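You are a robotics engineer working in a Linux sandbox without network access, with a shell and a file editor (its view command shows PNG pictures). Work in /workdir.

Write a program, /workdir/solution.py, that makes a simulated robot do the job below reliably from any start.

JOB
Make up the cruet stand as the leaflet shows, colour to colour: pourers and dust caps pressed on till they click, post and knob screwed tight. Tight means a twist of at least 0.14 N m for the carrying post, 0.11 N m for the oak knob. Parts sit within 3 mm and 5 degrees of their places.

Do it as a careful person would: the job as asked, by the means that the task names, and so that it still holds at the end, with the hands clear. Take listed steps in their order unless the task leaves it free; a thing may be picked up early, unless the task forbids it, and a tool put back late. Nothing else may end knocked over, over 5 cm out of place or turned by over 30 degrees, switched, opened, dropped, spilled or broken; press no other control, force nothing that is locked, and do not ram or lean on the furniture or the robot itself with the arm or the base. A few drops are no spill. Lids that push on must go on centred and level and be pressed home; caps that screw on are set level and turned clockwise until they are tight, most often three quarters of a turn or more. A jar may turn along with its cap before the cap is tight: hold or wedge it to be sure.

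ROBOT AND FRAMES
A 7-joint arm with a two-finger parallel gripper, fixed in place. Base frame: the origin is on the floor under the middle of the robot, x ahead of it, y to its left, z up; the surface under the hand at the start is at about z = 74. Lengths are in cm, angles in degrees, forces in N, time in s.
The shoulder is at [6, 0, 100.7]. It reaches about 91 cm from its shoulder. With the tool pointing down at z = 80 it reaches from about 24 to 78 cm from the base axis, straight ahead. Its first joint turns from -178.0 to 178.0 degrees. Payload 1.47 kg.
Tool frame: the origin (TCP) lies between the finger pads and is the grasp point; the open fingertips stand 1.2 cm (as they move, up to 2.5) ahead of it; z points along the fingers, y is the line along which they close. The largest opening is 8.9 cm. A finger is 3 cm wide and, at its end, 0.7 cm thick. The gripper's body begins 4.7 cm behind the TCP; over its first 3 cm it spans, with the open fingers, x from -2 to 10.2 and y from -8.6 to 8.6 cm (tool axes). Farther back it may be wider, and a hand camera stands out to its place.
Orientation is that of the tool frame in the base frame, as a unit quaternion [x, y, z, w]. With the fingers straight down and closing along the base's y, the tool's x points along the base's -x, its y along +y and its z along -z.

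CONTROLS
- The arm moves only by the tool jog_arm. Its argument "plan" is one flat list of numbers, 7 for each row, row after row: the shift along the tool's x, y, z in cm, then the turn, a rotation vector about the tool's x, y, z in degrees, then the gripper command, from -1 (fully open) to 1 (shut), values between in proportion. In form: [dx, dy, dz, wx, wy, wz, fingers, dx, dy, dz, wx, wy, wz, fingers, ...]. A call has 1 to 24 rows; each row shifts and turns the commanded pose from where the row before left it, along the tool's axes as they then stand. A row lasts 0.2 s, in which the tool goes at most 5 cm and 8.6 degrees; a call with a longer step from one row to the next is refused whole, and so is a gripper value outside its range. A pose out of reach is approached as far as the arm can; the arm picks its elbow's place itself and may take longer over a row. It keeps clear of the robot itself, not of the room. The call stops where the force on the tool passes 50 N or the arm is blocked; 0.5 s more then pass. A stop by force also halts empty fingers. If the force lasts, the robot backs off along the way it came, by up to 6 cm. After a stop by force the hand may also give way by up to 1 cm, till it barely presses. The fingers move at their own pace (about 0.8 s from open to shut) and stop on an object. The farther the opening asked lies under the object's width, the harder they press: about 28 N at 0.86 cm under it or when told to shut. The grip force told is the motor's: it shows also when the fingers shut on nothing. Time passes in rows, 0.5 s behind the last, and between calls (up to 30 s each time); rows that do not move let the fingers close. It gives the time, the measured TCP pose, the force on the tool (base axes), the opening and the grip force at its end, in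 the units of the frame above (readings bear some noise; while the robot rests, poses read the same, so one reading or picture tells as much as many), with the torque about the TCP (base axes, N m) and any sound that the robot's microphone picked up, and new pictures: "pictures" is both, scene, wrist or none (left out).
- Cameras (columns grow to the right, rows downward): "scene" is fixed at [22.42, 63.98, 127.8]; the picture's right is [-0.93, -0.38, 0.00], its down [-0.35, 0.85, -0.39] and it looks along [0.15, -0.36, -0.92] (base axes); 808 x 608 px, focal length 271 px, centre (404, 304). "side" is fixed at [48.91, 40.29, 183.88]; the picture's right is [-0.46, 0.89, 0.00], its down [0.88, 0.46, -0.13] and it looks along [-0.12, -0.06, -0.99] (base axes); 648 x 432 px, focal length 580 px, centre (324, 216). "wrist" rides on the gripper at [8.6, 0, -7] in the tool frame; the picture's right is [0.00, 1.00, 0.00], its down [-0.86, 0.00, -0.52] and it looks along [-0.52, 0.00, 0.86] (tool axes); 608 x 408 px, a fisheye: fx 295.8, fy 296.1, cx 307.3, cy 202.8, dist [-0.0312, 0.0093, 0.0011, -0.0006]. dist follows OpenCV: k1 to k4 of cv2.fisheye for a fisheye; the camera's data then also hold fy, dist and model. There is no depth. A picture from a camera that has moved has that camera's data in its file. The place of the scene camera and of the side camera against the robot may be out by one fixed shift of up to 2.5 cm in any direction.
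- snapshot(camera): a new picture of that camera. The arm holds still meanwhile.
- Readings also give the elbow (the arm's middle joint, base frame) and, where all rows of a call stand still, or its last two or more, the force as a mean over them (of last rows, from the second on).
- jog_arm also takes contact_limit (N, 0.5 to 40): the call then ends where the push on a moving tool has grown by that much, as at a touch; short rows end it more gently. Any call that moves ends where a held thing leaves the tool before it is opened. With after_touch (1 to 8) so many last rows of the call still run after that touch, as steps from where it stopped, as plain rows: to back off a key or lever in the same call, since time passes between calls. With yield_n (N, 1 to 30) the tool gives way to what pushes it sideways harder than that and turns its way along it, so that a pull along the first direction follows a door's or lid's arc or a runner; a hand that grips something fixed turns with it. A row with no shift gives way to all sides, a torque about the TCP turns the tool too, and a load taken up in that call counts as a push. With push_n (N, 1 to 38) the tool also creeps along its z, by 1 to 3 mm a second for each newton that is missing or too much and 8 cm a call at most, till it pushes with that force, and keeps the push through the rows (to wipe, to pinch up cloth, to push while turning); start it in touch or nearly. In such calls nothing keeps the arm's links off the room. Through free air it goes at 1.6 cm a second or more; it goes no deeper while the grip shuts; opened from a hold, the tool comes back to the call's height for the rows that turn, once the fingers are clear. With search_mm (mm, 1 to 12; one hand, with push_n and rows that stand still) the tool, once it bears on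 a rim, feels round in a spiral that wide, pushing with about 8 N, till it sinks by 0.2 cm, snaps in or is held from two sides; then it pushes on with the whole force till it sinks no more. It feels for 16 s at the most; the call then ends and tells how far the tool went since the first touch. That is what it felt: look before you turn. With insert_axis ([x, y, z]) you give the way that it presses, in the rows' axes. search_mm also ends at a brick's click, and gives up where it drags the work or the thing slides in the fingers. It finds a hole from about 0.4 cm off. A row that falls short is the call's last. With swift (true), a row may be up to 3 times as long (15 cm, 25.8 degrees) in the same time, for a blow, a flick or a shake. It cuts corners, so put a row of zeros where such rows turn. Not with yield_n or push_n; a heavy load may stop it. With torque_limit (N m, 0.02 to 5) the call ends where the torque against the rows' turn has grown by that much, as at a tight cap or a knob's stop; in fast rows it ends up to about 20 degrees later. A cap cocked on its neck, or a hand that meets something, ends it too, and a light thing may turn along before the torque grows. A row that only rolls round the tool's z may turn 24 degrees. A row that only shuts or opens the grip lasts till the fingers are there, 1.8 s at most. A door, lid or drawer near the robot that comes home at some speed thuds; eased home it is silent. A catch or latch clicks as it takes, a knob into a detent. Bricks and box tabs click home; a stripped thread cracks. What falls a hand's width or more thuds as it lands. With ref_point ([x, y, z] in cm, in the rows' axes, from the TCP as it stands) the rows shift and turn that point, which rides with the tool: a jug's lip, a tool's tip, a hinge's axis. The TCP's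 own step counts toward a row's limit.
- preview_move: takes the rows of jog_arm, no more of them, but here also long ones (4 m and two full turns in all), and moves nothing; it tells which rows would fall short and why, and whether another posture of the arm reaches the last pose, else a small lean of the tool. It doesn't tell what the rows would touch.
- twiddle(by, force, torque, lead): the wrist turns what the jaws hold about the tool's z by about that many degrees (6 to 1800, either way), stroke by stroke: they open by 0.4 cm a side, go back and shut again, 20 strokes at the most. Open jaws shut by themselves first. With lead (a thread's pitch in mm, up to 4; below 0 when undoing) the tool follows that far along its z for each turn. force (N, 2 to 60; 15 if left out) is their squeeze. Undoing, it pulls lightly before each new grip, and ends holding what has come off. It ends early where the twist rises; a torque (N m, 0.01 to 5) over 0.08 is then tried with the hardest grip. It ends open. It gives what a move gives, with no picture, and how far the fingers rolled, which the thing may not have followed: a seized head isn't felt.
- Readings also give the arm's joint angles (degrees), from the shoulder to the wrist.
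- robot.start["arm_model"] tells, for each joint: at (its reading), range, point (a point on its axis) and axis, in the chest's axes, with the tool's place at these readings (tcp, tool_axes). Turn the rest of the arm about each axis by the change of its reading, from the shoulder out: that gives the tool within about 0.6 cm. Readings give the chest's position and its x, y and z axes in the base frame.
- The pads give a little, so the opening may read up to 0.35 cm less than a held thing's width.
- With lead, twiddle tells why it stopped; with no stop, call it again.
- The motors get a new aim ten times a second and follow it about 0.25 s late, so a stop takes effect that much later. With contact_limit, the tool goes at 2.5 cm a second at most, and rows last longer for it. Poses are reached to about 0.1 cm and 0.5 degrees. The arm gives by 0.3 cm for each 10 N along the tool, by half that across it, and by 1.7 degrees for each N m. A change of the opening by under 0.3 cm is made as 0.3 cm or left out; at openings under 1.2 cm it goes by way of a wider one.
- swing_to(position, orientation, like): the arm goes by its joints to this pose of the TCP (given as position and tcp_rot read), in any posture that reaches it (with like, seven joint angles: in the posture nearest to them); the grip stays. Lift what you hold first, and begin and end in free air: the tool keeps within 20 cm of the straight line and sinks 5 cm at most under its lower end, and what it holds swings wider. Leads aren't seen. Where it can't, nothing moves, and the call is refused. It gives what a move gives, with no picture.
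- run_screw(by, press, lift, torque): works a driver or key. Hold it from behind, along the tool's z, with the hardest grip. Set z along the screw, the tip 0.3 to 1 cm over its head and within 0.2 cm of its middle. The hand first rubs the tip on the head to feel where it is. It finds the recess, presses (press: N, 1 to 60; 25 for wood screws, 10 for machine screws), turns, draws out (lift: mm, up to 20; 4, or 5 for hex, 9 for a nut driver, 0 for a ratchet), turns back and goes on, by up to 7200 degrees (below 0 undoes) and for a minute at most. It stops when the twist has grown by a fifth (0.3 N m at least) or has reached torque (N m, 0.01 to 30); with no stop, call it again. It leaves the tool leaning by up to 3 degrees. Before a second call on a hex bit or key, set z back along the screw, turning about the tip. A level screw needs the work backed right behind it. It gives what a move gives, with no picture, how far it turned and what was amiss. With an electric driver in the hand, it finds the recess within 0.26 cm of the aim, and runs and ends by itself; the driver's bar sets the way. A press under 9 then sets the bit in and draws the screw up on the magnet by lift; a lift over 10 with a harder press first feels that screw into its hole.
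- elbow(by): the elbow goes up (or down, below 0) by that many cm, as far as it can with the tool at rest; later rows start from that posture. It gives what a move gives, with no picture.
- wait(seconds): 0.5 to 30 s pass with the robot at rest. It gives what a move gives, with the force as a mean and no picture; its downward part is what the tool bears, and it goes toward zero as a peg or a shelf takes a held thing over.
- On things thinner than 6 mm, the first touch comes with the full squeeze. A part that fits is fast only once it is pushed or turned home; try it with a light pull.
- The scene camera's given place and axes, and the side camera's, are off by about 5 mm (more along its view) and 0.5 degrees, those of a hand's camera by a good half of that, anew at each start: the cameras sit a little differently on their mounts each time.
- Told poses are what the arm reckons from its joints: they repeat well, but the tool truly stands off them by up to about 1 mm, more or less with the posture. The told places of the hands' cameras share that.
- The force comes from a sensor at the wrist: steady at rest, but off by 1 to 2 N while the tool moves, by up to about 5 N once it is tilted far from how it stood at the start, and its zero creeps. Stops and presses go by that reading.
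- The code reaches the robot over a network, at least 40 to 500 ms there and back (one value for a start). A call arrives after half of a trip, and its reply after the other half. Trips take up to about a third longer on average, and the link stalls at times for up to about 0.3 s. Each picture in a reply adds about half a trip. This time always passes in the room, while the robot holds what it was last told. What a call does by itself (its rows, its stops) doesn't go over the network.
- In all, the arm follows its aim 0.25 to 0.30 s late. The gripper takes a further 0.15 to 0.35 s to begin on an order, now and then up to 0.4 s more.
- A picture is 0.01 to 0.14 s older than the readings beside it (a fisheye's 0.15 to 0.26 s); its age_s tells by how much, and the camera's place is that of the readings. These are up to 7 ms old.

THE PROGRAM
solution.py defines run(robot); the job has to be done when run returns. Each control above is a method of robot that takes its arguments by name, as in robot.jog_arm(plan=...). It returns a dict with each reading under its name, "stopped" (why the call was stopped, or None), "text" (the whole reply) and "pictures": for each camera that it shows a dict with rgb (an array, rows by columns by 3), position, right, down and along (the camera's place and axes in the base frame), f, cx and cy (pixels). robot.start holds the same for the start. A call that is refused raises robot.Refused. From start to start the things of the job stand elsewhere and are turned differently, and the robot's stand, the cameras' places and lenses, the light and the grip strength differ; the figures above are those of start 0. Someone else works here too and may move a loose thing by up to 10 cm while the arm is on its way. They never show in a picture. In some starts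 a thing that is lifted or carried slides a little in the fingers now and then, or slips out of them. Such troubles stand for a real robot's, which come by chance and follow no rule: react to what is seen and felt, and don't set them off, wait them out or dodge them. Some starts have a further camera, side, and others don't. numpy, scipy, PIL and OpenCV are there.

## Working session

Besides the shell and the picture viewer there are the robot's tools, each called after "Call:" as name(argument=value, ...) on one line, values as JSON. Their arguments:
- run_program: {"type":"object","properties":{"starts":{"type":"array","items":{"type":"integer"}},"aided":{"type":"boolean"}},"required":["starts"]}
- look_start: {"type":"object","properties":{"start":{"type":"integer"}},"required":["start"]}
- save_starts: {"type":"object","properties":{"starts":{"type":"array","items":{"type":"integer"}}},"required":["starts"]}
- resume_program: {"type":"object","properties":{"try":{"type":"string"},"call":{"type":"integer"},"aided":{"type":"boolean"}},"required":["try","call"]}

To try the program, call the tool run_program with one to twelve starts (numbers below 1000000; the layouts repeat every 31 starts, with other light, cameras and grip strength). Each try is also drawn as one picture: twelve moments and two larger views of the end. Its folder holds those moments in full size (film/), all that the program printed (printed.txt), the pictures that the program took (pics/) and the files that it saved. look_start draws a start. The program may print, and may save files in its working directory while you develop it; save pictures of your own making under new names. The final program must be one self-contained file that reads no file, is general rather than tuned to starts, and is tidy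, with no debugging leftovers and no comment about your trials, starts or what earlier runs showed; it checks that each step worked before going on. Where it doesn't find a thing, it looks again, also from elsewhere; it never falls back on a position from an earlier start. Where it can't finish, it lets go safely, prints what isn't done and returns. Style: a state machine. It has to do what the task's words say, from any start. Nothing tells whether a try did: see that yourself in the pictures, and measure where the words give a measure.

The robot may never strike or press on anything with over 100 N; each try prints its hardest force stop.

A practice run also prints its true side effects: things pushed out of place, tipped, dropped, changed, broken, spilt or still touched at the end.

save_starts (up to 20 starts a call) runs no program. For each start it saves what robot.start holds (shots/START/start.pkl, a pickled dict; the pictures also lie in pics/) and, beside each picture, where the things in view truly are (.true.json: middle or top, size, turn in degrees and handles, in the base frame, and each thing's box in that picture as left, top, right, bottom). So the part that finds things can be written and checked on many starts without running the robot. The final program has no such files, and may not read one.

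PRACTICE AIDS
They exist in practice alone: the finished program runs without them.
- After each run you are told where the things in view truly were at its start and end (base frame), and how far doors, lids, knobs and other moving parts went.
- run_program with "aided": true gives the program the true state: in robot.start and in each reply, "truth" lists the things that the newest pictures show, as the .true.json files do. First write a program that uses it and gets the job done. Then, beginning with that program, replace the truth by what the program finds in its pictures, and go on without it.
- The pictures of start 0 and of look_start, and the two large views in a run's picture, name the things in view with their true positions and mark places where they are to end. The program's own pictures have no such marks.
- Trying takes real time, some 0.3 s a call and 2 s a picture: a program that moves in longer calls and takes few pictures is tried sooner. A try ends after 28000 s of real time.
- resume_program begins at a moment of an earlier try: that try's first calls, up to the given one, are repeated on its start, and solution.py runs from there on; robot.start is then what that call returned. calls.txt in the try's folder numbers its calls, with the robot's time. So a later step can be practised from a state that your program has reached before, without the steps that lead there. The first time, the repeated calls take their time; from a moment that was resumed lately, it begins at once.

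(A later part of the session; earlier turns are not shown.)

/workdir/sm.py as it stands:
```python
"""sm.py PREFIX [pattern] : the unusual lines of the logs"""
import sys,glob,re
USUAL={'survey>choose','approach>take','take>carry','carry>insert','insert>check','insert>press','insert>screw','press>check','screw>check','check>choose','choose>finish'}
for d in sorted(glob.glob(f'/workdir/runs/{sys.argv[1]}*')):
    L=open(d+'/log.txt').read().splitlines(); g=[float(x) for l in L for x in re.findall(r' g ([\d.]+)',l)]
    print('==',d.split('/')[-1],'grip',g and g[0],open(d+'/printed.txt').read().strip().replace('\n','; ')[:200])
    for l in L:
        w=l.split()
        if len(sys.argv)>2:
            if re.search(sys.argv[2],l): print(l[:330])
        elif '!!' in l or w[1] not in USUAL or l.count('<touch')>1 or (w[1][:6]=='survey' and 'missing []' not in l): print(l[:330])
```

Call:
run_program(starts=[1,4,9,12,15,22,27,30], aided=true)

```text
start 1: the program ran to its end; ended at 538 s after 170 calls; force stops 0; side effects: none; picture: runs/049_start1/film.png
truly, at the start (base frame, cm): marble cruet base middle [6.2, 57.8, 76.1], turned 87.0 degrees; olive oil cruet middle [-16.9, 52.8, 80.9], turned 179.0 degrees; cork drip collar middle [49.3, 33.6, 74.5], turned 36.0 degrees; sunflower oil cruet middle [-7.6, 38.6, 80.9], turned 157.0 degrees; cork drip collar middle [27.1, 48.6, 74.5], turned -180.0 degrees; wine vinegar cruet middle [0.5, 40.4, 80.9], turned -19.0 degrees; cork drip collar middle [36.9, 29.1, 74.5], turned -13.0 degrees; rice vinegar cruet middle [24.2, 41.9, 80.9], turned 161.0 degrees; cork drip collar middle [41.8, 49.6, 74.5], turned 171.0 degrees; carrying post middle [46.6, 58.4, 84.7], turned -90.0 degrees;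 green pourer middle [32.3, 58.3, 79.0], turned 0.0 degrees; green dust cap middle [21.4, 62.3, 74.9], turned -20.0 degrees; yellow pourer middle [41.3, 58.3, 79.0], turned 0.0 degrees; yellow dust cap middle [39.3, 71.1, 74.9], turned -95.0 degrees; red pourer middle [27.8, 58.2, 79.0], turned 0.0 degrees; red dust cap middle [54.5, 59.0, 74.9], turned 165.0 degrees
truly, at the end (base frame, cm): marble cruet base middle [6.2, 57.9, 76.1], turned 87.0 degrees; olive oil cruet middle [1.3, 53.4, 82.1], turned 140.0 degrees; cork drip collar middle [1.3, 53.5, 86.9], turned 82.0 degrees; sunflower oil cruet middle [1.8, 62.8, 82.1], turned 143.0 degrees; cork drip collar middle [11.1, 62.4, 86.9], turned -151.0 degrees; wine vinegar cruet middle [10.5, 53.0, 82.1], turned 145.0 degrees; cork drip collar middle [6.1, 63.9, 77.3], turned 121.0 degrees; rice vinegar cruet middle [11.1, 62.3, 82.1], turned 169.0 degrees; cork drip collar middle [10.5, 53.1, 86.9], turned -149.0 degrees; carrying post middle [6.2, 57.9, 87.0], turned -56.0 degrees; green pourer middle [32.3, 58.3, 79.0], turned 0.0 degrees; green dust cap middle [21.4, 62.3, 74.9], turned -20.0 degrees; yellow pourer middle [41.3, 58.3, 79.0], turned 0.0 degrees; yellow dust cap middle [39.3, 71.1, 74.9], turned -95.0 degrees; red pourer middle [27.8, 58.2, 79.0], turned 0.0 degrees; red dust cap middle [54.5, 59.0, 74.9], turned 165.0 degrees
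Stopping: no room to take collar (yellow)
Not done: collar (yellow)
Not done: pourer (blue)
Not done: pourer (red)
Not done: pourer (yellow)
Not done: pourer (green)
Not done: cap (blue)
Not done: cap (red)
Not done: cap (yellow)
Not done: cap (green)
Not done: knob

start 4: the program ran to its end; ended at 781 s after 282 calls; force stops 0; side effects: none; picture: runs/049_start4/film.png
truly, at the start (base frame, cm): marble cruet base middle [34.8, 40.7, 76.1], turned -134.0 degrees; olive oil cruet middle [8.2, 55.4, 80.9], turned 37.0 degrees; cork drip collar middle [36.9, 23.2, 74.5], turned -52.0 degrees; sunflower oil cruet middle [12.7, 42.2, 80.9], turned 54.0 degrees; cork drip collar middle [43.7, 9.1, 74.5], turned -57.0 degrees; wine vinegar cruet middle [23.5, 59.4, 80.9], turned 101.0 degrees; cork drip collar middle [53.4, 6.8, 74.5], turned 55.0 degrees; rice vinegar cruet middle [18.6, 48.3, 80.9], turned 158.0 degrees; cork drip collar middle [58.3, 23.1, 74.5], turned -141.0 degrees; carrying post middle [70.6, 25.9, 84.7], turned -126.0 degrees; green pourer middle [59.0, 34.3, 79.0], turned -36.0 degrees; green dust cap middle [44.1, 24.0, 74.9], turned 96.0 degrees; yellow pourer middle [66.3, 29.0, 79.0], turned -36.0 degrees; yellow dust cap middle [78.3, 23.3, 74.9], turned -145.0 degrees; red pourer middle [55.3, 36.9, 79.0], turned -36.0 degrees; red dust cap middle [21.3, 31.6, 74.9], turned 11.0 degrees
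truly, at the end (base frame, cm): marble cruet base middle [34.8, 40.7, 76.1], turned -134.0 degrees; olive oil cruet middle [41.4, 40.8, 82.1], turned -20.0 degrees; cork drip collar middle [28.2, 40.8, 86.9], turned 23.0 degrees; sunflower oil cruet middle [34.9, 34.1, 82.1], turned 23.0 degrees; cork drip collar middle [35.0, 34.1, 86.9], turned -22.0 degrees; wine vinegar cruet middle [34.7, 47.4, 82.1], turned 86.0 degrees; cork drip collar middle [41.4, 40.8, 86.9], turned 76.0 degrees; rice vinegar cruet middle [28.2, 40.7, 82.1], turned 123.0 degrees; cork drip collar middle [34.8, 47.4, 86.9], turned -77.0 degrees; carrying post middle [34.8, 40.7, 87.0], turned -100.0 degrees; green pourer middle [41.4, 40.8, 90.8], turned 0.0 degrees; green dust cap middle [45.0, 36.8, 74.7], turned 170.0 degrees; yellow pourer middle [34.9, 34.1, 90.8], turned 28.0 degrees; yellow dust cap middle [34.9, 34.1, 93.9], turned -113.0 degrees; red pourer middle [34.7, 47.4, 90.8], turned -14.0 degrees; red dust cap middle [34.7, 47.4, 93.9], turned 2.0 degrees
Stopping: no room to take cap (blue)
Not done: cap (blue)
Not done: cap (green)
Not done: knob

start 9: the program ran to its end; ended at 670 s after 293 calls; force stops 0; side effects: none; picture: runs/049_start9/film.png
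truly, at the start (base frame, cm): marble cruet base middle [1.8, 54.2, 76.1], turned 8.0 degrees; olive oil cruet middle [-24.8, 59.5, 80.9], turned 141.0 degrees; cork drip collar middle [37.8, 48.3, 74.5], turned -118.0 degrees; sunflower oil cruet middle [-36.7, 41.8, 80.9], turned -116.0 degrees; cork drip collar middle [45.3, 44.6, 74.5], turned 86.0 degrees; wine vinegar cruet middle [-12.7, 43.3, 80.9], turned 90.0 degrees; cork drip collar middle [2.4, 33.5, 74.5], turned -2.0 degrees; rice vinegar cruet middle [-11.7, 36.1, 80.9], turned 155.0 degrees; cork drip collar middle [12.1, 30.1, 74.5], turned 143.0 degrees; carrying post middle [36.0, 59.6, 84.7], turned -92.0 degrees; green pourer middle [21.7, 60.1, 79.0], turned -2.0 degrees; green dust cap middle [50.0, 45.4, 74.9], turned -55.0 degrees; yellow pourer middle [30.7, 59.8, 79.0], turned -2.0 degrees; yellow dust cap middle [12.8, 39.2, 74.9], turned 31.0 degrees; red pourer middle [17.2, 60.3, 79.0], turned -2.0 degrees; red dust cap middle [14.3, 43.2, 74.9], turned 68.0 degrees
truly, at the end (base frame, cm): marble cruet base middle [1.8, 54.2, 76.1], turned 8.0 degrees; olive oil cruet middle [-3.5, 58.1, 82.1], turned 123.0 degrees; cork drip collar middle [5.8, 59.7, 86.9], turned -85.0 degrees; sunflower oil cruet middle [5.8, 59.6, 82.1], turned -172.0 degrees; cork drip collar middle [15.1, 65.6, 74.5], turned -115.0 degrees; wine vinegar cruet middle [-2.2, 48.9, 82.1], turned 70.0 degrees; cork drip collar middle [2.4, 33.5, 74.5], turned -2.0 degrees; rice vinegar cruet middle [7.2, 50.3, 82.1], turned 127.0 degrees; cork drip collar middle [12.1, 30.1, 74.5], turned 143.0 degrees; carrying post middle [1.8, 54.2, 87.0], turned -62.0 degrees; green pourer middle [21.7, 60.1, 79.0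], turned -2.0 degrees; green dust cap middle [50.0, 45.4, 74.9], turned -55.0 degrees; yellow pourer middle [30.7, 59.8, 79.0], turned -2.0 degrees; yellow dust cap middle [12.8, 39.2, 74.9], turned 31.0 degrees; red pourer middle [17.2, 60.3, 79.0], turned -2.0 degrees; red dust cap middle [14.3, 43.2, 74.9], turned 68.0 degrees
Stopping: collar (green): too many goes to find it
Not done: collar (blue)
Not done: collar (red)
Not done: collar (green)
Not done: pourer (blue)
Not done: pourer (red)
Not done: pourer (yellow)
Not done: pourer (green)
Not done: cap (blue)
Not done: cap (red)
Not done: cap (yellow)
Not done: cap (green)
Not done: knob

start 12: the program ran to its end; ended at 1310 s after 447 calls; force stops 0; side effects: none; picture: runs/049_start12/film.png
truly, at the start (base frame, cm): marble cruet base middle [50.6, 36.4, 76.1], turned -76.0 degrees; olive oil cruet middle [38.3, 52.9, 80.9], turned 99.0 degrees; cork drip collar middle [39.5, -7.1, 74.5], turned -100.0 degrees; sunflower oil cruet middle [57.2, 66.1, 80.9], turned 106.0 degrees; cork drip collar middle [30.8, 24.0, 74.5], turned 45.0 degrees; wine vinegar cruet middle [32.9, 62.4, 80.9], turned 126.0 degrees; cork drip collar middle [31.1, 10.8, 74.5], turned -86.0 degrees; rice vinegar cruet middle [35.1, 41.0, 80.9], turned 170.0 degrees; cork drip collar middle [72.7, 2.0, 74.5], turned 178.0 degrees; carrying post middle [54.3, -1.0, 84.7], turned 164.0 degrees; green pourer middle [58.2, 12.7, 79.0], turned -106.0 degrees; green dust cap middle [48.4, 19.4, 74.9], turned 57.0 degrees; yellow pourer middle [55.7, 4.1, 79.0], turned -106.0 degrees; yellow dust cap middle [37.0, 27.8, 74.9], turned 4.0 degrees; red pourer middle [59.4, 17.1, 79.0], turned -106.0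 degrees; red dust cap middle [39.0, 10.1, 74.9], turned 92.0 degrees
truly, at the end (base frame, cm): marble cruet base middle [50.6, 36.4, 76.1], turned -76.0 degrees; olive oil cruet middle [54.1, 42.0, 82.1], turned 86.0 degrees; cork drip collar middle [54.1, 42.0, 86.9], turned -47.0 degrees; sunflower oil cruet middle [56.2, 32.8, 82.1], turned 82.0 degrees; cork drip collar middle [47.3, 30.6, 86.9], turned 18.0 degrees; wine vinegar cruet middle [44.9, 39.8, 82.1], turned 64.0 degrees; cork drip collar middle [44.9, 39.8, 86.9], turned -34.0 degrees; rice vinegar cruet middle [47.2, 30.6, 82.1], turned 133.0 degrees; cork drip collar middle [56.2, 32.8, 86.9], turned 166.0 degrees; carrying post middle [50.6, 36.4, 87.0], turned -156.0 degrees; green pourer middle [54.1, 42.0, 90.8], turned -78.0 degrees; green dust cap middle [54.1, 42.0, 93.9], turned 73.0 degrees; yellow pourer middle [56.2, 32.8, 90.8], turned 123.0 degrees; yellow dust cap middle [56.2, 32.8, 93.9], turned 45.0 degrees; red pourer middle [44.9, 39.8, 90.8], turned -118.0 degrees; red dust cap middle [44.9, 39.8, 93.9], turned 90.0 degrees

start 15: the program ran to its end; ended at 382 s after 96 calls; force stops 0; side effects: none; picture: runs/049_start15/film.png
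truly, at the start (base frame, cm): marble cruet base middle [24.1, 51.1, 76.1], turned -46.0 degrees; olive oil cruet middle [40.8, 55.4, 80.9], turned 110.0 degrees; cork drip collar middle [51.3, 13.5, 74.5], turned 62.0 degrees; sunflower oil cruet middle [4.9, 57.4, 80.9], turned -115.0 degrees; cork drip collar middle [46.9, 24.2, 74.5], turned -122.0 degrees; wine vinegar cruet middle [19.1, 73.1, 80.9], turned 126.0 degrees; cork drip collar middle [20.5, 35.5, 74.5], turned -6.0 degrees; rice vinegar cruet middle [5.6, 42.6, 80.9], turned 164.0 degrees; cork drip collar middle [69.0, 50.6, 74.5], turned -178.0 degrees; carrying post middle [56.4, 32.0, 84.7], turned -135.0 degrees; green pourer middle [46.3, 42.1, 79.0], turned -45.0 degrees; green dust cap middle [29.6, 21.3, 74.9], turned -66.0 degrees; yellow pourer middle [52.7, 35.7, 79.0], turned -45.0 degrees; yellow dust cap middle [26.2, 33.4, 74.9], turned -95.0 degrees; red pourer middle [43.1, 45.3, 79.0], turned -45.0 degrees; red dust cap middle [31.1, 33.0, 74.9], turned -145.0 degrees
truly, at the end (base frame, cm): marble cruet base middle [24.1, 51.1, 76.1], turned -46.0 degrees; olive oil cruet middle [-9.1, 86.5, 76.4], turned 132.0 degrees; cork drip collar middle [51.3, 13.5, 74.5], turned 62.0 degrees; sunflower oil cruet middle [30.8, 51.0, 82.1], turned 178.0 degrees; cork drip collar middle [46.9, 24.2, 74.5], turned -122.0 degrees; wine vinegar cruet middle [17.5, 51.2, 82.1], turned 93.0 degrees; cork drip collar middle [20.5, 35.5, 74.5], turned -6.0 degrees; rice vinegar cruet middle [24.1, 44.5, 82.1], turned 122.0 degrees; cork drip collar middle [69.0, 50.6, 74.5], turned -178.0 degrees; carrying post middle [24.1, 51.1, 87.0], turned -85.0 degrees; green pourer middle [46.3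, 42.1, 79.0], turned -45.0 degrees; green dust cap middle [29.6, 21.3, 74.9], turned -66.0 degrees; yellow pourer middle [52.7, 35.7, 79.0], turned -45.0 degrees; yellow dust cap middle [26.2, 33.4, 74.9], turned -95.0 degrees; red pourer middle [43.1, 45.3, 79.0], turned -45.0 degrees; red dust cap middle [31.1, 33.0, 74.9], turned -145.0 degrees
Stopping: no room to take cruet (green)
Not done: cruet (green)
Not done: collar (blue)
Not done: collar (red)
Not done: collar (yellow)
Not done: collar (green)
Not done: pourer (blue)
Not done: pourer (red)
Not done: pourer (yellow)
Not done: pourer (green)
Not done: cap (blue)
Not done: cap (red)
Not done: cap (yellow)
Not done: cap (green)
Not done: knob

start 22: the program ran to its end; ended at 1590 s after 632 calls; force stops 0; side effects: none; picture: runs/049_start22/film.png
truly, at the start (base frame, cm): marble cruet base middle [7.8, 51.2, 76.1], turned -3.0 degrees; olive oil cruet middle [5.2, 34.0, 80.9], turned 150.0 degrees; cork drip collar middle [18.6, 31.5, 74.5], turned 12.0 degrees; sunflower oil cruet middle [-20.2, 45.5, 80.9], turned 115.0 degrees; cork drip collar middle [51.2, 55.3, 74.5], turned 136.0 degrees; wine vinegar cruet middle [-6.8, 31.3, 80.9], turned 83.0 degrees; cork drip collar middle [54.5, 43.6, 74.5], turned -179.0 degrees; rice vinegar cruet middle [-18.8, 57.1, 80.9], turned -140.0 degrees; cork drip collar middle [26.8, 34.6, 74.5], turned -6.0 degrees; carrying post middle [42.3, 57.5, 84.7], turned -90.0 degrees; green pourer middle [28.0, 57.5, 79.0], turned 0.0 degrees; green dust cap middle [27.7, 72.8, 74.9], turned 168.0 degrees; yellow pourer middle [37.0, 57.5, 79.0], turned 0.0 degrees; yellow dust cap middle [-9.2, 48.0, 74.9], turned -132.0 degrees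; red pourer middle [23.5, 57.5, 79.0], turned 0.0 degrees; red dust cap middle [26.6, 65.2, 74.9], turned -7.0 degrees
truly, at the end (base frame, cm): marble cruet base middle [7.8, 51.2, 76.1], turned -3.0 degrees; olive oil cruet middle [3.3, 56.3, 82.1], turned 151.0 degrees; cork drip collar middle [12.2, 46.3, 86.9], turned 23.0 degrees; sunflower oil cruet middle [12.7, 55.7, 82.1], turned 66.0 degrees; cork drip collar middle [12.8, 55.8, 86.9], turned 169.0 degrees; wine vinegar cruet middle [2.9, 46.8, 82.1], turned -13.0 degrees; cork drip collar middle [3.3, 56.2, 86.9], turned -10.0 degrees; rice vinegar cruet middle [12.2, 46.3, 82.1], turned -171.0 degrees; cork drip collar middle [2.9, 46.7, 86.9], turned 20.0 degrees; carrying post middle [7.8, 51.2, 87.0], turned -60.0 degrees; green pourer middle [3.3, 56.3, 90.8], turned -77.0 degrees; green dust cap middle [3.3, 56.3, 93.9], turned 126.0 degrees; yellow pourer middle [12.7, 55.7, 90.8], turned 41.0 degrees; yellow dust cap middle [12.7, 55.7, 93.9], turned -164.0 degrees; red pourer middle [2.9, 46.8, 90.8], turned -2.0 degrees; red dust cap middle [2.9, 46.8, 93.9], turned 14.0 degrees

start 27: the program ran to its end; ended at 1250 s after 469 calls; force stops 0; side effects: none; picture: runs/049_start27/film.png
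truly, at the start (base frame, cm): marble cruet base middle [42.6, 5.8, 76.1], turned -173.0 degrees; olive oil cruet middle [49.3, 32.6, 80.9], turned 7.0 degrees; cork drip collar middle [38.0, -21.6, 74.5], turned 16.0 degrees; sunflower oil cruet middle [46.0, 22.5, 80.9], turned 70.0 degrees; cork drip collar middle [32.6, -9.6, 74.5], turned -142.0 degrees; wine vinegar cruet middle [36.1, 22.7, 80.9], turned -89.0 degrees; cork drip collar middle [46.7, -20.0, 74.5], turned -57.0 degrees; rice vinegar cruet middle [30.7, 40.0, 80.9], turned 21.0 degrees; cork drip collar middle [55.3, -38.8, 74.5], turned -103.0 degrees; carrying post middle [57.0, -27.8, 84.7], turned -179.0 degrees; green pourer middle [56.8, -13.5, 79.0], turned -89.0 degrees; green dust cap middle [32.9, -17.6, 74.9], turned -142.0 degrees; yellow pourer middle [56.9, -22.5, 79.0], turned -89.0 degrees; yellow dust cap middle [72.8, -14.4, 74.9], turned 30.0 degrees; red pourer middle [56.7, -9.0, 79.0], turned -89.0 degrees; red dust cap middle [58.5, 5.1, 74.9], turned 151.0 degrees
truly, at the end (base frame, cm): marble cruet base middle [42.6, 5.8, 76.1], turned -173.0 degrees; olive oil cruet middle [47.9, 1.6, 82.1], turned -38.0 degrees; cork drip collar middle [38.5, 0.5, 86.9], turned 56.0 degrees; sunflower oil cruet middle [38.5, 0.5, 82.1], turned 42.0 degrees; cork drip collar middle [37.2, 9.9, 86.9], turned -84.0 degrees; wine vinegar cruet middle [46.7, 11.1, 82.1], turned 161.0 degrees; cork drip collar middle [46.8, 11.1, 86.9], turned 0.0 degrees; rice vinegar cruet middle [37.3, 9.9, 82.1], turned -30.0 degrees; cork drip collar middle [47.9, 1.6, 86.9], turned -28.0 degrees; carrying post middle [42.6, 5.8, 87.0], turned -148.0 degrees; green pourer middle [47.9, 1.6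, 90.8], turned -33.0 degrees; green dust cap middle [47.9, 1.6, 93.9], turned -80.0 degrees; yellow pourer middle [38.5, 0.5, 90.8], turned -66.0 degrees; yellow dust cap middle [41.1, -1.6, 77.7], turned 28.0 degrees; red pourer middle [46.7, 11.1, 90.8], turned -19.0 degrees; red dust cap middle [46.7, 11.1, 93.9], turned 161.0 degrees
Stopping: cap (yellow): too many goes to find it
Not done: cap (yellow)
Not done: knob

start 30: the program ran to its end; ended at 1196 s after 390 calls; force stops 0; side effects: none; picture: runs/049_start30/film.png
truly, at the start (base frame, cm): marble cruet base middle [45.0, 49.3, 76.1], turned 138.0 degrees; olive oil cruet middle [17.6, 67.0, 80.9], turned -35.0 degrees; cork drip collar middle [26.8, 46.2, 74.5], turned -30.0 degrees; sunflower oil cruet middle [30.2, 65.0, 80.9], turned 17.0 degrees; cork drip collar middle [62.3, 23.8, 74.5], turned -143.0 degrees; wine vinegar cruet middle [15.7, 53.8, 80.9], turned 71.0 degrees; cork drip collar middle [53.6, 12.5, 74.5], turned -146.0 degrees; rice vinegar cruet middle [50.3, 63.6, 80.9], turned -63.0 degrees; cork drip collar middle [58.8, 6.6, 74.5], turned 127.0 degrees; carrying post middle [71.2, 26.0, 84.7], turned -140.0 degrees; green pourer middle [62.0, 36.9, 79.0], turned -50.0 degrees; green dust cap middle [83.3, 27.0, 74.9], turned 79.0 degrees; yellow pourer middle [67.8, 30.0, 79.0], turned -50.0 degrees; yellow dust cap middle [44.8, 20.8, 74.9], turned 96.0 degrees; red pourer middle [59.1, 40.3, 79.0], turned -50.0 degrees; red dust cap middle [56.4, 17.7, 74.9], turned -46.0 degrees
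truly, at the end (base frame, cm): marble cruet base middle [45.1, 49.4, 76.1], turned 137.0 degrees; olive oil cruet middle [45.3, 42.8, 82.1], turned -68.0 degrees; cork drip collar middle [44.7, 56.2, 86.9], turned -62.0 degrees; sunflower oil cruet middle [31.9, 40.1, 76.4], turned -7.0 degrees; cork drip collar middle [51.8, 49.7, 86.9], turned -130.0 degrees; wine vinegar cruet middle [51.8, 49.7, 82.1], turned -155.0 degrees; cork drip collar middle [31.2, 35.1, 76.2], turned 173.0 degrees; rice vinegar cruet middle [44.8, 56.2, 82.1], turned -142.0 degrees; cork drip collar middle [45.3, 42.9, 86.9], turned -172.0 degrees; carrying post middle [45.1, 49.4, 87.0], turned -105.0 degrees; green pourer middle [45.3, 42.8, 90.8], turned -95.0 degrees; green dust cap middle [83.3, 27.0, 74.9], turned 79.0 degrees; yellow pourer middle [28.4, 42.8, 75.3], turned 16.0 degrees; yellow dust cap middle [44.8, 20.8, 74.9], turned 96.0 degrees; red pourer middle [51.8, 49.7, 90.8], turned -71.0 degrees; red dust cap middle [56.4, 17.7, 74.9], turned -46.0 degrees
Stopping: pourer (yellow): too many goes to see how it rests
Not done: pourer (yellow)
Not done: cap (blue)
Not done: cap (red)
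Not done: cap (yellow)
Not done: cap (green)
Not done: knob
```

```bash
cd /workdir && cat s.sh dbg.py && for s in 1 4 9 12 15 22 27 30; do echo "== $s: $(grep -c FORCED-SLIP runs/049_start$s/printed.txt) slips"; grep FORCED-SLIP runs/049_start$s/printed.txt; done
```

```text
#!/bin/bash
python sm.py "$@" | sed -E 's/ +/ /g; s/w [0-9.]+ g [0-9.]+ F \[[^]]*\] //; s/<touch z([0-9.]+)>/\1/g' | grep -v 'finish>None'


import pickle as _pk
np.set_printoptions(suppress=True,linewidth=200,precision=2)
_L=open('log.txt','w')
def _P(*x): _L.write(' '.join(str(v) for v in x)+'\n'); _L.flush()
_CR={'green':'olive','blue':'rice','red':'wine','yellow':'sunflower'}
_KINDS={k.name:k for k in (POST,CRUET,COLLAR,POURER,CAP,KNOB)}
def _truth(job,p,near,up=UP):
    T=job.arm.reply.get('truth') or []
    key={'post':'carrying post','cruet':f"{_CR.get(p.colour)}",'collar':'collar','pourer':f'{p.colour} pourer','cap':f'{p.colour} dust cap','knob':'oak knob'}[p.kind.name]
    L=[t for t in T if key in t['name']]
    if not L or near is None: return ''
    c=near+p.kind.length/2*up
    t=min(L,key=lambda t:np.linalg.norm(t['centre']-c))
    d=np.array(t['centre'])-c; tilt=np.degrees(np.arccos(np.clip(up[2],-1,1)))
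    return f"err {d} tilt {t['tilt']}"+(' !!' if abs(d).max()>0.3 or abs(t['tilt']-tilt)>3 else '')
_S=[]
def _dump(job,n):
    t=job.table; P=t.parts; ix=lambda p: None if p is None else P.index(p)
    plain=lambda d:{k:v for k,v in d.items() if isinstance(v,(int,float,str,bool,tuple,np.ndarray,np.floating,np.bool_,type(None)))}
    g=lambda x: x and dict(plain(vars(x)),kind=x.kind.name)
    _S.append(dict(time=job.arm.reply['time'],next=n.__name__ if n else None,table=dict(plain(vars(t)),homes=list(t.homes)),held=ix(t.held),part=ix(job.part),
        parts=[plain(vars(p)) for p in P],job=dict(plain(vars(job)),offsets=dict(job.offsets)),grip=g(job.grip),pick=job.pick and dict(plain(vars(job.pick)),grip=g(job.pick.grip)),
        barred=job.planner.barred,arm=dict(elbow_right=job.arm.elbow_right,fix=job.arm.fix,fingers=job.arm.fingers,heard=job.arm.heard),
        tries={(ix(k[0]),k[1]):v for k,v in job.tries.items()}))
    _pk.dump(_S,open('states.pkl','wb'))
def _load(self,S):
    t=self.table; P=t.parts; ob=lambda i: None if i is None else P[i]
    g=lambda d: d and Grip(**dict(d,kind=_KINDS[d['kind']]))
    vars(t).update(S['table']); vars(self).update(S['job']); vars(self.arm).update(S['arm'])
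    for p,d in zip(P,S['parts']): vars(p).update(d)
    t.held=ob(S['held']); self.part=ob(S['part']); self.grip=g(S['grip']); self.planner.barred=S['barred']
    self.pick=S['pick'] and Pick(**dict(S['pick'],grip=g(S['pick']['grip'])))
    self.tries=Counter({(ob(k[0]),k[1]):v for k,v in S['tries'].items()})
    return getattr(self,S['next'])
_NOTE=[]; _LAST=[None]
_settle=settle
def settle(*a,**k):
    _LAST[0]=_settle(*a,**k); return _LAST[0]
def _spy(name,show):
    f=getattr(Job,name)
    def g(self,*a,**k):
        _LAST[0]=None; r=f(self,*a,**k)
        if _LAST[0]: _NOTE.append(f"<{name} {show(self,_LAST[0][0])} {_LAST[0][1]}{'' if r else ' !!'}>")
        return r
    setattr(Job,name,g)
_spy('see_held',lambda j,v:v); _spy('sits',lambda j,v:v[:3]-j.part.waist)
def _wrap(name):
    f=getattr(Job,name)
    def g(self):
        import time as _t
        t0=_t.process_time()
        try: n=f(self)
        except BaseException as e:
            _dump(self,self.slipped if isinstance(e,Slipped) else getattr(self,name)); _P(f"t{self.arm.reply['time']:.1f}",name,self.part,'EXC !!',repr(e),self.arm.pose,self.arm.reply['ft_force'],self.arm.width,*_NOTE); _NOTE.clear(); raise
        a=self.arm; p=self.part; x=''
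        if name=='survey': x=f'fix {a.fix} base {self.table.base} missing {[str(q) for q in self.table.parts if q.foot is None]}'
        if name=='approach': x=f'pitch {self.pick.grip.pitch-self.pick.grip.tilt} twist {self.pick.twist:.0f} cost {self.pick.cost:.1f} '
        if name in('approach','inspect','search','park','slipped') and p.foot is not None and not self.table.held: x+=f'foot {p.foot} '+(f'T{p.tilt} Y{wrap(p.yaw):.0f} ' if p.tilt else '')+_truth(self,p,p.foot,p.up)
        if name in('take','carry','insert','press','slipped') and self.table.held: x=f'w {a.width} g {a.reply["gripper_force"]} F {a.reply["ft_force"]} foot {self.held_foot()} '+_truth(self,p,self.held_foot(),a.axes@self.grip.up)
        if name=='carry' and n.__name__=='insert': x+=f' aim {(self.target-self.table.place_for(p))[:2]} tw {self.twist} P {self.grip.pitch:.0f}'
        if name=='push': x+=f' F {a.reply["ft_force"]} z {a.position[2]}'
        if name=='check': x=_truth(self,p,self.table.place_for(p))
        if name!='choose' or n.__name__!='approach': _P(f"t{a.reply['time']:.1f} {name}>{n.__name__ if n else None} {p} q3 {a.joints[2]:.0f} n{_N[0]} cpu{_t.process_time()-t0:.0f}",x,*_NOTE); _NOTE.clear()
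        _N[0]=0
        _dump(self,n)
        return n
    g.__name__=name; setattr(Job,name,g)
_names=list(vars(Job))
for _n in _names[_names.index('survey'):]:
    if callable(getattr(Job,_n)) and _n[0]!='_': _wrap(_n)
_N=[0,0]
_take=Arm.take
def _t(self,reply):
    _N[0]+=1
    s=str(reply.get('stopped') or '')
    if 'force on the tool changed' in s: _NOTE.append(f"<touch z{reply['position'][2]}>")
    elif s: _NOTE.append(f"<{'' if 'torque asked' in s else '!! '}{s[:110]} {reply['position']} {reply['ft_force']}>")
    if 'out of reach' in reply['text']: _NOTE.append('<!! short '+reply['text'].split('out of reach')[1][36:120].split('\n')[0]+'>')
    if _N[1]==0: _pk.dump({k:v for k,v in reply.items() if k in('position','tcp_rot')},open('start.pkl','wb')); _N[1]=1
    if reply.get('fingers rolled') is not None: _NOTE.append(f"<rolled {reply['fingers rolled']} z{reply['position'][2]}>")
    if reply.get('heard'): _NOTE.append(f"<{reply['heard']}{'' if reply['heard']=='snap' else ' !!'} F{reply['ft_force'][2]} z{reply['position'][2]}>")
    return _take(self,reply)
Arm.take=_t
== 1: 0 slips
== 4: 0 slips
== 9: 0 slips
== 12: 0 slips
== 15: 0 slips
== 22: 0 slips
== 27: 0 slips
== 30: 0 slips
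```

```bash
cd /workdir && grep -n "" runs/049_start30/printed.txt | tail -75 | cut -c1-220
```

```text
1:Stopping: pourer (yellow): too many goes to see how it rests
2:Not done: pourer (yellow)
3:Not done: cap (blue)
4:Not done: cap (red)
5:Not done: cap (yellow)
6:Not done: cap (green)
7:Not done: knob
```

```bash
cd /workdir && for s in 1 4 9 12 15 22 27 30; do echo "== $s: $(grep -c FORCED-SLIP runs/049_start$s/log.txt) slips: $(grep FORCED-SLIP runs/049_start$s/log.txt | awk '{print $3 $4}' | tr '\n' ' ')"; done; grep -n "" runs/049_start30/log.txt | tail -62 | sed -E 's/ +/ /g' | cut -c1-250
```

```text
== 1: 2 slips: cruet(red) collar(yellow) 
== 4: 2 slips: cap(green) cap(blue) 
== 9: 2 slips: cruet(red) collar(green) 
== 12: 3 slips: cruet(green) cruet(yellow) pourer(yellow) 
== 15: 1 slips: cruet(green) 
== 22: 3 slips: collar(green) collar(blue) pourer(green) 
== 27: 7 slips: cruet(red) cruet(green) collar(green) collar(yellow) pourer(red) cap(green) cap(yellow) 
== 30: 3 slips: cruet(red) pourer(yellow) pourer(blue) 
62:t578.5 carry>insert collar (yellow) q3 16 n1 cpu0 w 3.92 g 27.7 F [0.1, -0.9, 0.0] foot [38.29 49.09 91.07] err [ 0.11 0.01 -0.02] tilt 0 aim [-0.03 0.01] tw 20.0 P 0 <see_held [ 0.08 -0.06 -0.02 2.02] [0.63]>
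63:t585.6 insert>check collar (yellow) q3 13 n2 cpu0 w 3.92 g 27.4 F [-0.4, -1.2, 0.9] foot [38.38 48.99 86.38] err [0.02 0. 0.07] tilt 0 <touch z88.92>
64:t588.5 check>choose collar (yellow) q3 14 n2 cpu0 err [ 0.02 0.03 -0.05] tilt 0 <sits [ 0.1 0.07 -0.09] [0.53]>
65:t592.3 approach>take pourer (yellow) q3 -2 n1 cpu0 pitch 0.0 twist 50 cost 4.7 foot [67.66 30.15 75.4 ] err [ 0.34 -0.25 0. ] tilt 0 !!
66:t600.0 take>carry pourer (yellow) q3 -2 n3 cpu0 w 2.6 g 27.7 F [-0.3, -1.4, -0.5] foot [67.69 30.23 78.63] err [ 0.41 -0.24 -0.03] tilt 0 !!
67:t0 FORCED-SLIP pourer (yellow) [40.1 44.41 91. ] place [38.38 48.97 87.2 ]
68:t608.8 carry pourer (yellow) EXC !! Slipped() [39.53 45.72 98.37 20.14 -0.14] [-0.2, -1.0, 0.0] 0.0 <thud !! F0.1 z95.28>
69:t613.4 slipped>inspect pourer (yellow) q3 14 n7 cpu0 foot [39.56 45.73 74. ] err [ 0.94 -0.63 2.8 ] tilt 0 !!
70:t628.7 inspect>search pourer (yellow) q3 6 n4 cpu0 
71:t647.4 search>inspect pourer (yellow) q3 -15 n8 cpu2 foot [43.92 40.57 78.19] T90 Y-23 err [-6.73 5.95 2.21] tilt 0 !!
72:t666.3 inspect>choose pourer (yellow) q3 -71 n5 cpu1 foot [40.32 45.26 76.93] err [ 0.18 -0.16 -0.13] tilt 0
73:t676.6 approach>take pourer (green) q3 8 n3 cpu0 pitch 0.0 twist -70 cost 4.8 foot [62.27 37.08 75.4 ] err [ 0.03 -0.18 0. ] tilt 0
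74:t684.1 take>carry pourer (green) q3 8 n3 cpu0 w 2.55 g 27.6 F [-0.3, -1.4, -0.3] foot [62.25 37.14 78.64] err [ 0.13 -0.15 0.06] tilt 1
75:t688.0 carry>insert pourer (green) q3 5 n1 cpu0 w 2.55 g 27.6 F [-0.4, -1.0, -0.2] foot [45.42 42.81 91.06] err [-0.01 -0.21 0.04] tilt 1 aim [-0.04 0.02] tw -10.0 P 0 <see_held [-0.09 -0.01 0.07 0.7 ] [0.25]>
76:t694.6 insert>press pourer (green) q3 2 n2 cpu0 w 2.55 g 28.2 F [0.0, -0.8, 0.7] foot [45.36 42.81 87.36] err [-0.07 -0.2 -0.06] tilt 1 <touch z91.68>
77:t703.8 press>check pourer (green) q3 2 n7 cpu0 w 2.55 g 27.8 F [-0.8, -2.1, 17.3] foot [45.41 42.88 87.18] err [-0.09 -0.14 0.02] tilt 0 <snap F17.3 z91.5>
78:t710.1 check>choose pourer (green) q3 3 n5 cpu0 err [-0.08 -0.05 0. ] tilt 0
79:t713.2 approach>take pourer (blue) q3 -3 n1 cpu0 pitch 4.0 twist -10 cost 4.7 foot [65.13 33.5 75.4 ] 
80:t722.2 take>carry pourer (blue) q3 -2 n4 cpu0 w 2.6 g 27.8 F [-0.1, -1.3, -0.6] foot [65.12 33.52 78.64] 
81:t726.5 carry>insert pourer (blue) q3 3 n1 cpu0 w 2.6 g 28.1 F [-0.1, -0.9, -0.2] foot [44.6 55.96 90.94] aim [-0.06 0.09] tw -10.0 P 4 <see_held [-0.01 0. 0.14 0.42] [0.26]>
82:t0 FORCED-SLIP pourer (blue) [44.61 55.95 89.81] place [44.7 56. 87.2]
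83:t736.5 slipped>inspect pourer (blue) q3 4 n7 cpu0 foot [44.7 56. 87.2] 
84:t742.9 inspect>take pourer (blue) q3 8 n2 cpu0 foot [44.7 56. 87.2] 
85:t753.8 take>carry pourer (blue) q3 16 n4 cpu0 w 2.6 g 27.9 F [-0.1, -1.1, -0.4] foot [44.68 56.04 90.51] 
86:t755.2 carry>insert pourer (blue) q3 16 n1 cpu0 w 2.6 g 27.6 F [0.0, -1.0, -0.3] foot [44.71 56.02 90.95] aim [-0.05 0.08] tw -10.0 P 4 <see_held [-0.01 -0. 0.05 0.7 ] [0.26]>
87:t762.0 insert>press pourer (blue) q3 16 n2 cpu0 w 2.6 g 28.0 F [-0.1, -1.1, 0.1] foot [44.62 56.08 87.22] <touch z91.66>
88:t771.0 press>check pourer (blue) q3 16 n7 cpu0 w 2.6 g 27.8 F [-1.8, -2.9, 13.8] foot [44.66 56.18 87.07] <snap F13.8 z91.51>
89:t777.7 check>choose pourer (blue) q3 16 n5 cpu0 
90:t780.7 approach>take pourer (red) q3 9 n1 cpu0 pitch 4.0 twist 0 cost 4.8 foot [59.39 40.42 75.4 ] err [ 0.01 -0.12 0. ] tilt 0
91:t788.4 take>carry pourer (red) q3 8 n3 cpu0 w 2.55 g 27.8 F [-0.5, -1.1, -0.5] foot [59.31 40.45 78.74] err [-0.01 -0.05 0.06] tilt 0
92:t791.6 carry>insert pourer (red) q3 8 n1 cpu0 w 2.55 g 27.8 F [-0.2, -0.8, -0.6] foot [51.73 49.81 90.93] err [-0.03 -0.02 0.07] tilt 0 aim [ 0.07 -0.01] tw 20.0 P 4 <see_held [-0.02 -0.01 -0. 0.46] [0.41]>
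93:t798.5 insert>press pourer (red) q3 8 n2 cpu0 w 2.55 g 27.9 F [-0.4, -1.1, 0.6] foot [51.78 49.73 87.33] err [-0.08 -0.04 -0.03] tilt 0 <touch z91.76>
94:t808.6 press>check pourer (red) q3 8 n8 cpu0 w 2.55 g 27.8 F [-2.3, -2.9, 17.1] foot [51.83 49.78 87.18] err [ 0.01 -0.04 0.02] tilt 0 <snap F17.1 z91.61>
95:t815.4 check>choose pourer (red) q3 8 n5 cpu0 err [ 0.07 -0.01 0. ] tilt 0
96:t815.4 approach>drag pourer (yellow) q3 8 n0 cpu0 pitch 0 twist -130 cost inf foot [40.32 45.26 76.93] err [ 0.18 -0.16 -0.13] tilt 0
97:t832.5 drag>inspect pourer (yellow) q3 -1 n8 cpu1 <touch z88.89>
98:t850.4 inspect>choose pourer (yellow) q3 8 n5 cpu1 foot [40.31 45.19 77.03] err [ 0.19 -0.09 -0.23] tilt 0
99:t850.4 approach>drag pourer (yellow) q3 8 n0 cpu0 pitch 0 twist -130 cost inf foot [40.31 45.19 77.03] err [ 0.19 -0.09 -0.23] tilt 0
100:t868.1 drag>inspect pourer (yellow) q3 4 n8 cpu1 <touch z88.93>
101:t886.1 inspect>choose pourer (yellow) q3 11 n5 cpu1 foot [40.31 45.42 76.98] err [ 0.09 -0.12 -0.18] tilt 0
102:t886.1 approach>drag pourer (yellow) q3 11 n0 cpu0 pitch 0 twist -130 cost inf foot [40.31 45.42 76.98] err [ 0.09 -0.12 -0.18] tilt 0
103:t912.7 drag>inspect pourer (yellow) q3 25 n7 cpu2 <touch z85.22>
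104:t925.3 inspect>choose pourer (yellow) q3 22 n4 cpu1 foot [34.39 43.65 75.3 ] T90 Y-96 err [ 0.1 -0.07 0. ] tilt 90
105:t935.2 approach>take pourer (yellow) q3 -47 n2 cpu0 pitch 50 twist -26 cost 9.7 foot [34.56 43.57 75.3 ] T90 Y-98 err [ 0.03 -0.01 0. ] tilt 90
106:t939.8 take>inspect pourer (yellow) q3 -60 n3 cpu0 <touch z81.61>
107:t965.3 inspect>take pourer (yellow) q3 2 n7 cpu2 foot [34.41 43.58 75.3 ] T90 Y-95 err [-0.02 0.01 0. ] tilt 90 <!! short row 9 (row 9: joint 6 at its end (1 is at the shoulder); short by 1.5 cm and 3.0 deg> <!! short row 1 (row 1: joint 6 at its
108:t979.3 take>inspect pourer (yellow) q3 -67 n5 cpu0 <touch z81.67>
109:t1006.2 inspect>take pourer (yellow) q3 -0 n7 cpu2 foot [34.38 43.58 75.3 ] T90 Y-95 err [0.05 0.01 0. ] tilt 90 <!! short row 9 (row 9: joint 6 at its end (1 is at the shoulder); short by 1.6 cm and 3.0 deg>
110:t1020.6 take>inspect pourer (yellow) q3 -42 n5 cpu0 <touch z80.59>
111:t1043.1 inspect>choose pourer (yellow) q3 15 n6 cpu2 foot [27.16 46.21 75.3 ] T90 Y-71 err [ 0.07 -0.1 0. ] tilt 90
112:t1052.1 approach>take pourer (yellow) q3 67 n2 cpu0 pitch 50 twist -44 cost 9.5 foot [27.28 46.31 75.3 ] T90 Y-72 err [ 0.02 -0.18 0. ] tilt 90
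113:t1057.2 take>inspect pourer (yellow) q3 71 n3 cpu0 <touch z81.44>
114:t1083.7 inspect>take pourer (yellow) q3 -8 n7 cpu2 foot [27.27 46.28 75.3 ] T90 Y-73 err [ 0.06 -0.14 0. ] tilt 90 <!! short row 11 (row 11: joint 5, 6 at its end (1 is at the shoulder); short by 2.0 cm and 5.> <!! short row 2 (row 2: joint 5, 6 
115:t1096.5 take>inspect pourer (yellow) q3 10 n4 cpu0 <touch z80.49>
116:t1110.5 inspect>take pourer (yellow) q3 -3 n4 cpu2 foot [27.25 46.27 75.3 ] T90 Y-72 err [ 0.03 -0.15 0. ] tilt 90
117:t1125.4 take>inspect pourer (yellow) q3 -37 n5 cpu0 <touch z81.18>
118:t1151.0 inspect>take pourer (yellow) q3 -7 n7 cpu2 foot [27.49 46.33 75.3 ] T90 Y-78 err [ 0.17 -0.11 0. ] tilt 90 <!! short row 13 (row 13: joint 6 at its end (1 is at the shoulder); short by 2.0 cm and 5.0 d>
119:t1165.4 take>inspect pourer (yellow) q3 12 n5 cpu0 <touch z79.98>
120:t1179.9 inspect>take pourer (yellow) q3 1 n4 cpu2 foot [27.47 46.38 75.3 ] T90 Y-78 err [ 0.17 -0.16 0. ] tilt 90
121:t1193.1 take>inspect pourer (yellow) q3 16 n4 cpu0 <touch z80.79>
122:t1193.1 inspect pourer (yellow) EXC !! Trouble('pourer (yellow): too many goes to see how it rests') [ 28.45 41.73 88.68 -38.76 9.92] [-0.2, -0.7, -0.3] 3.39
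123:t1195.5 finish>None pourer (yellow) q3 15 n1 cpu0 
```

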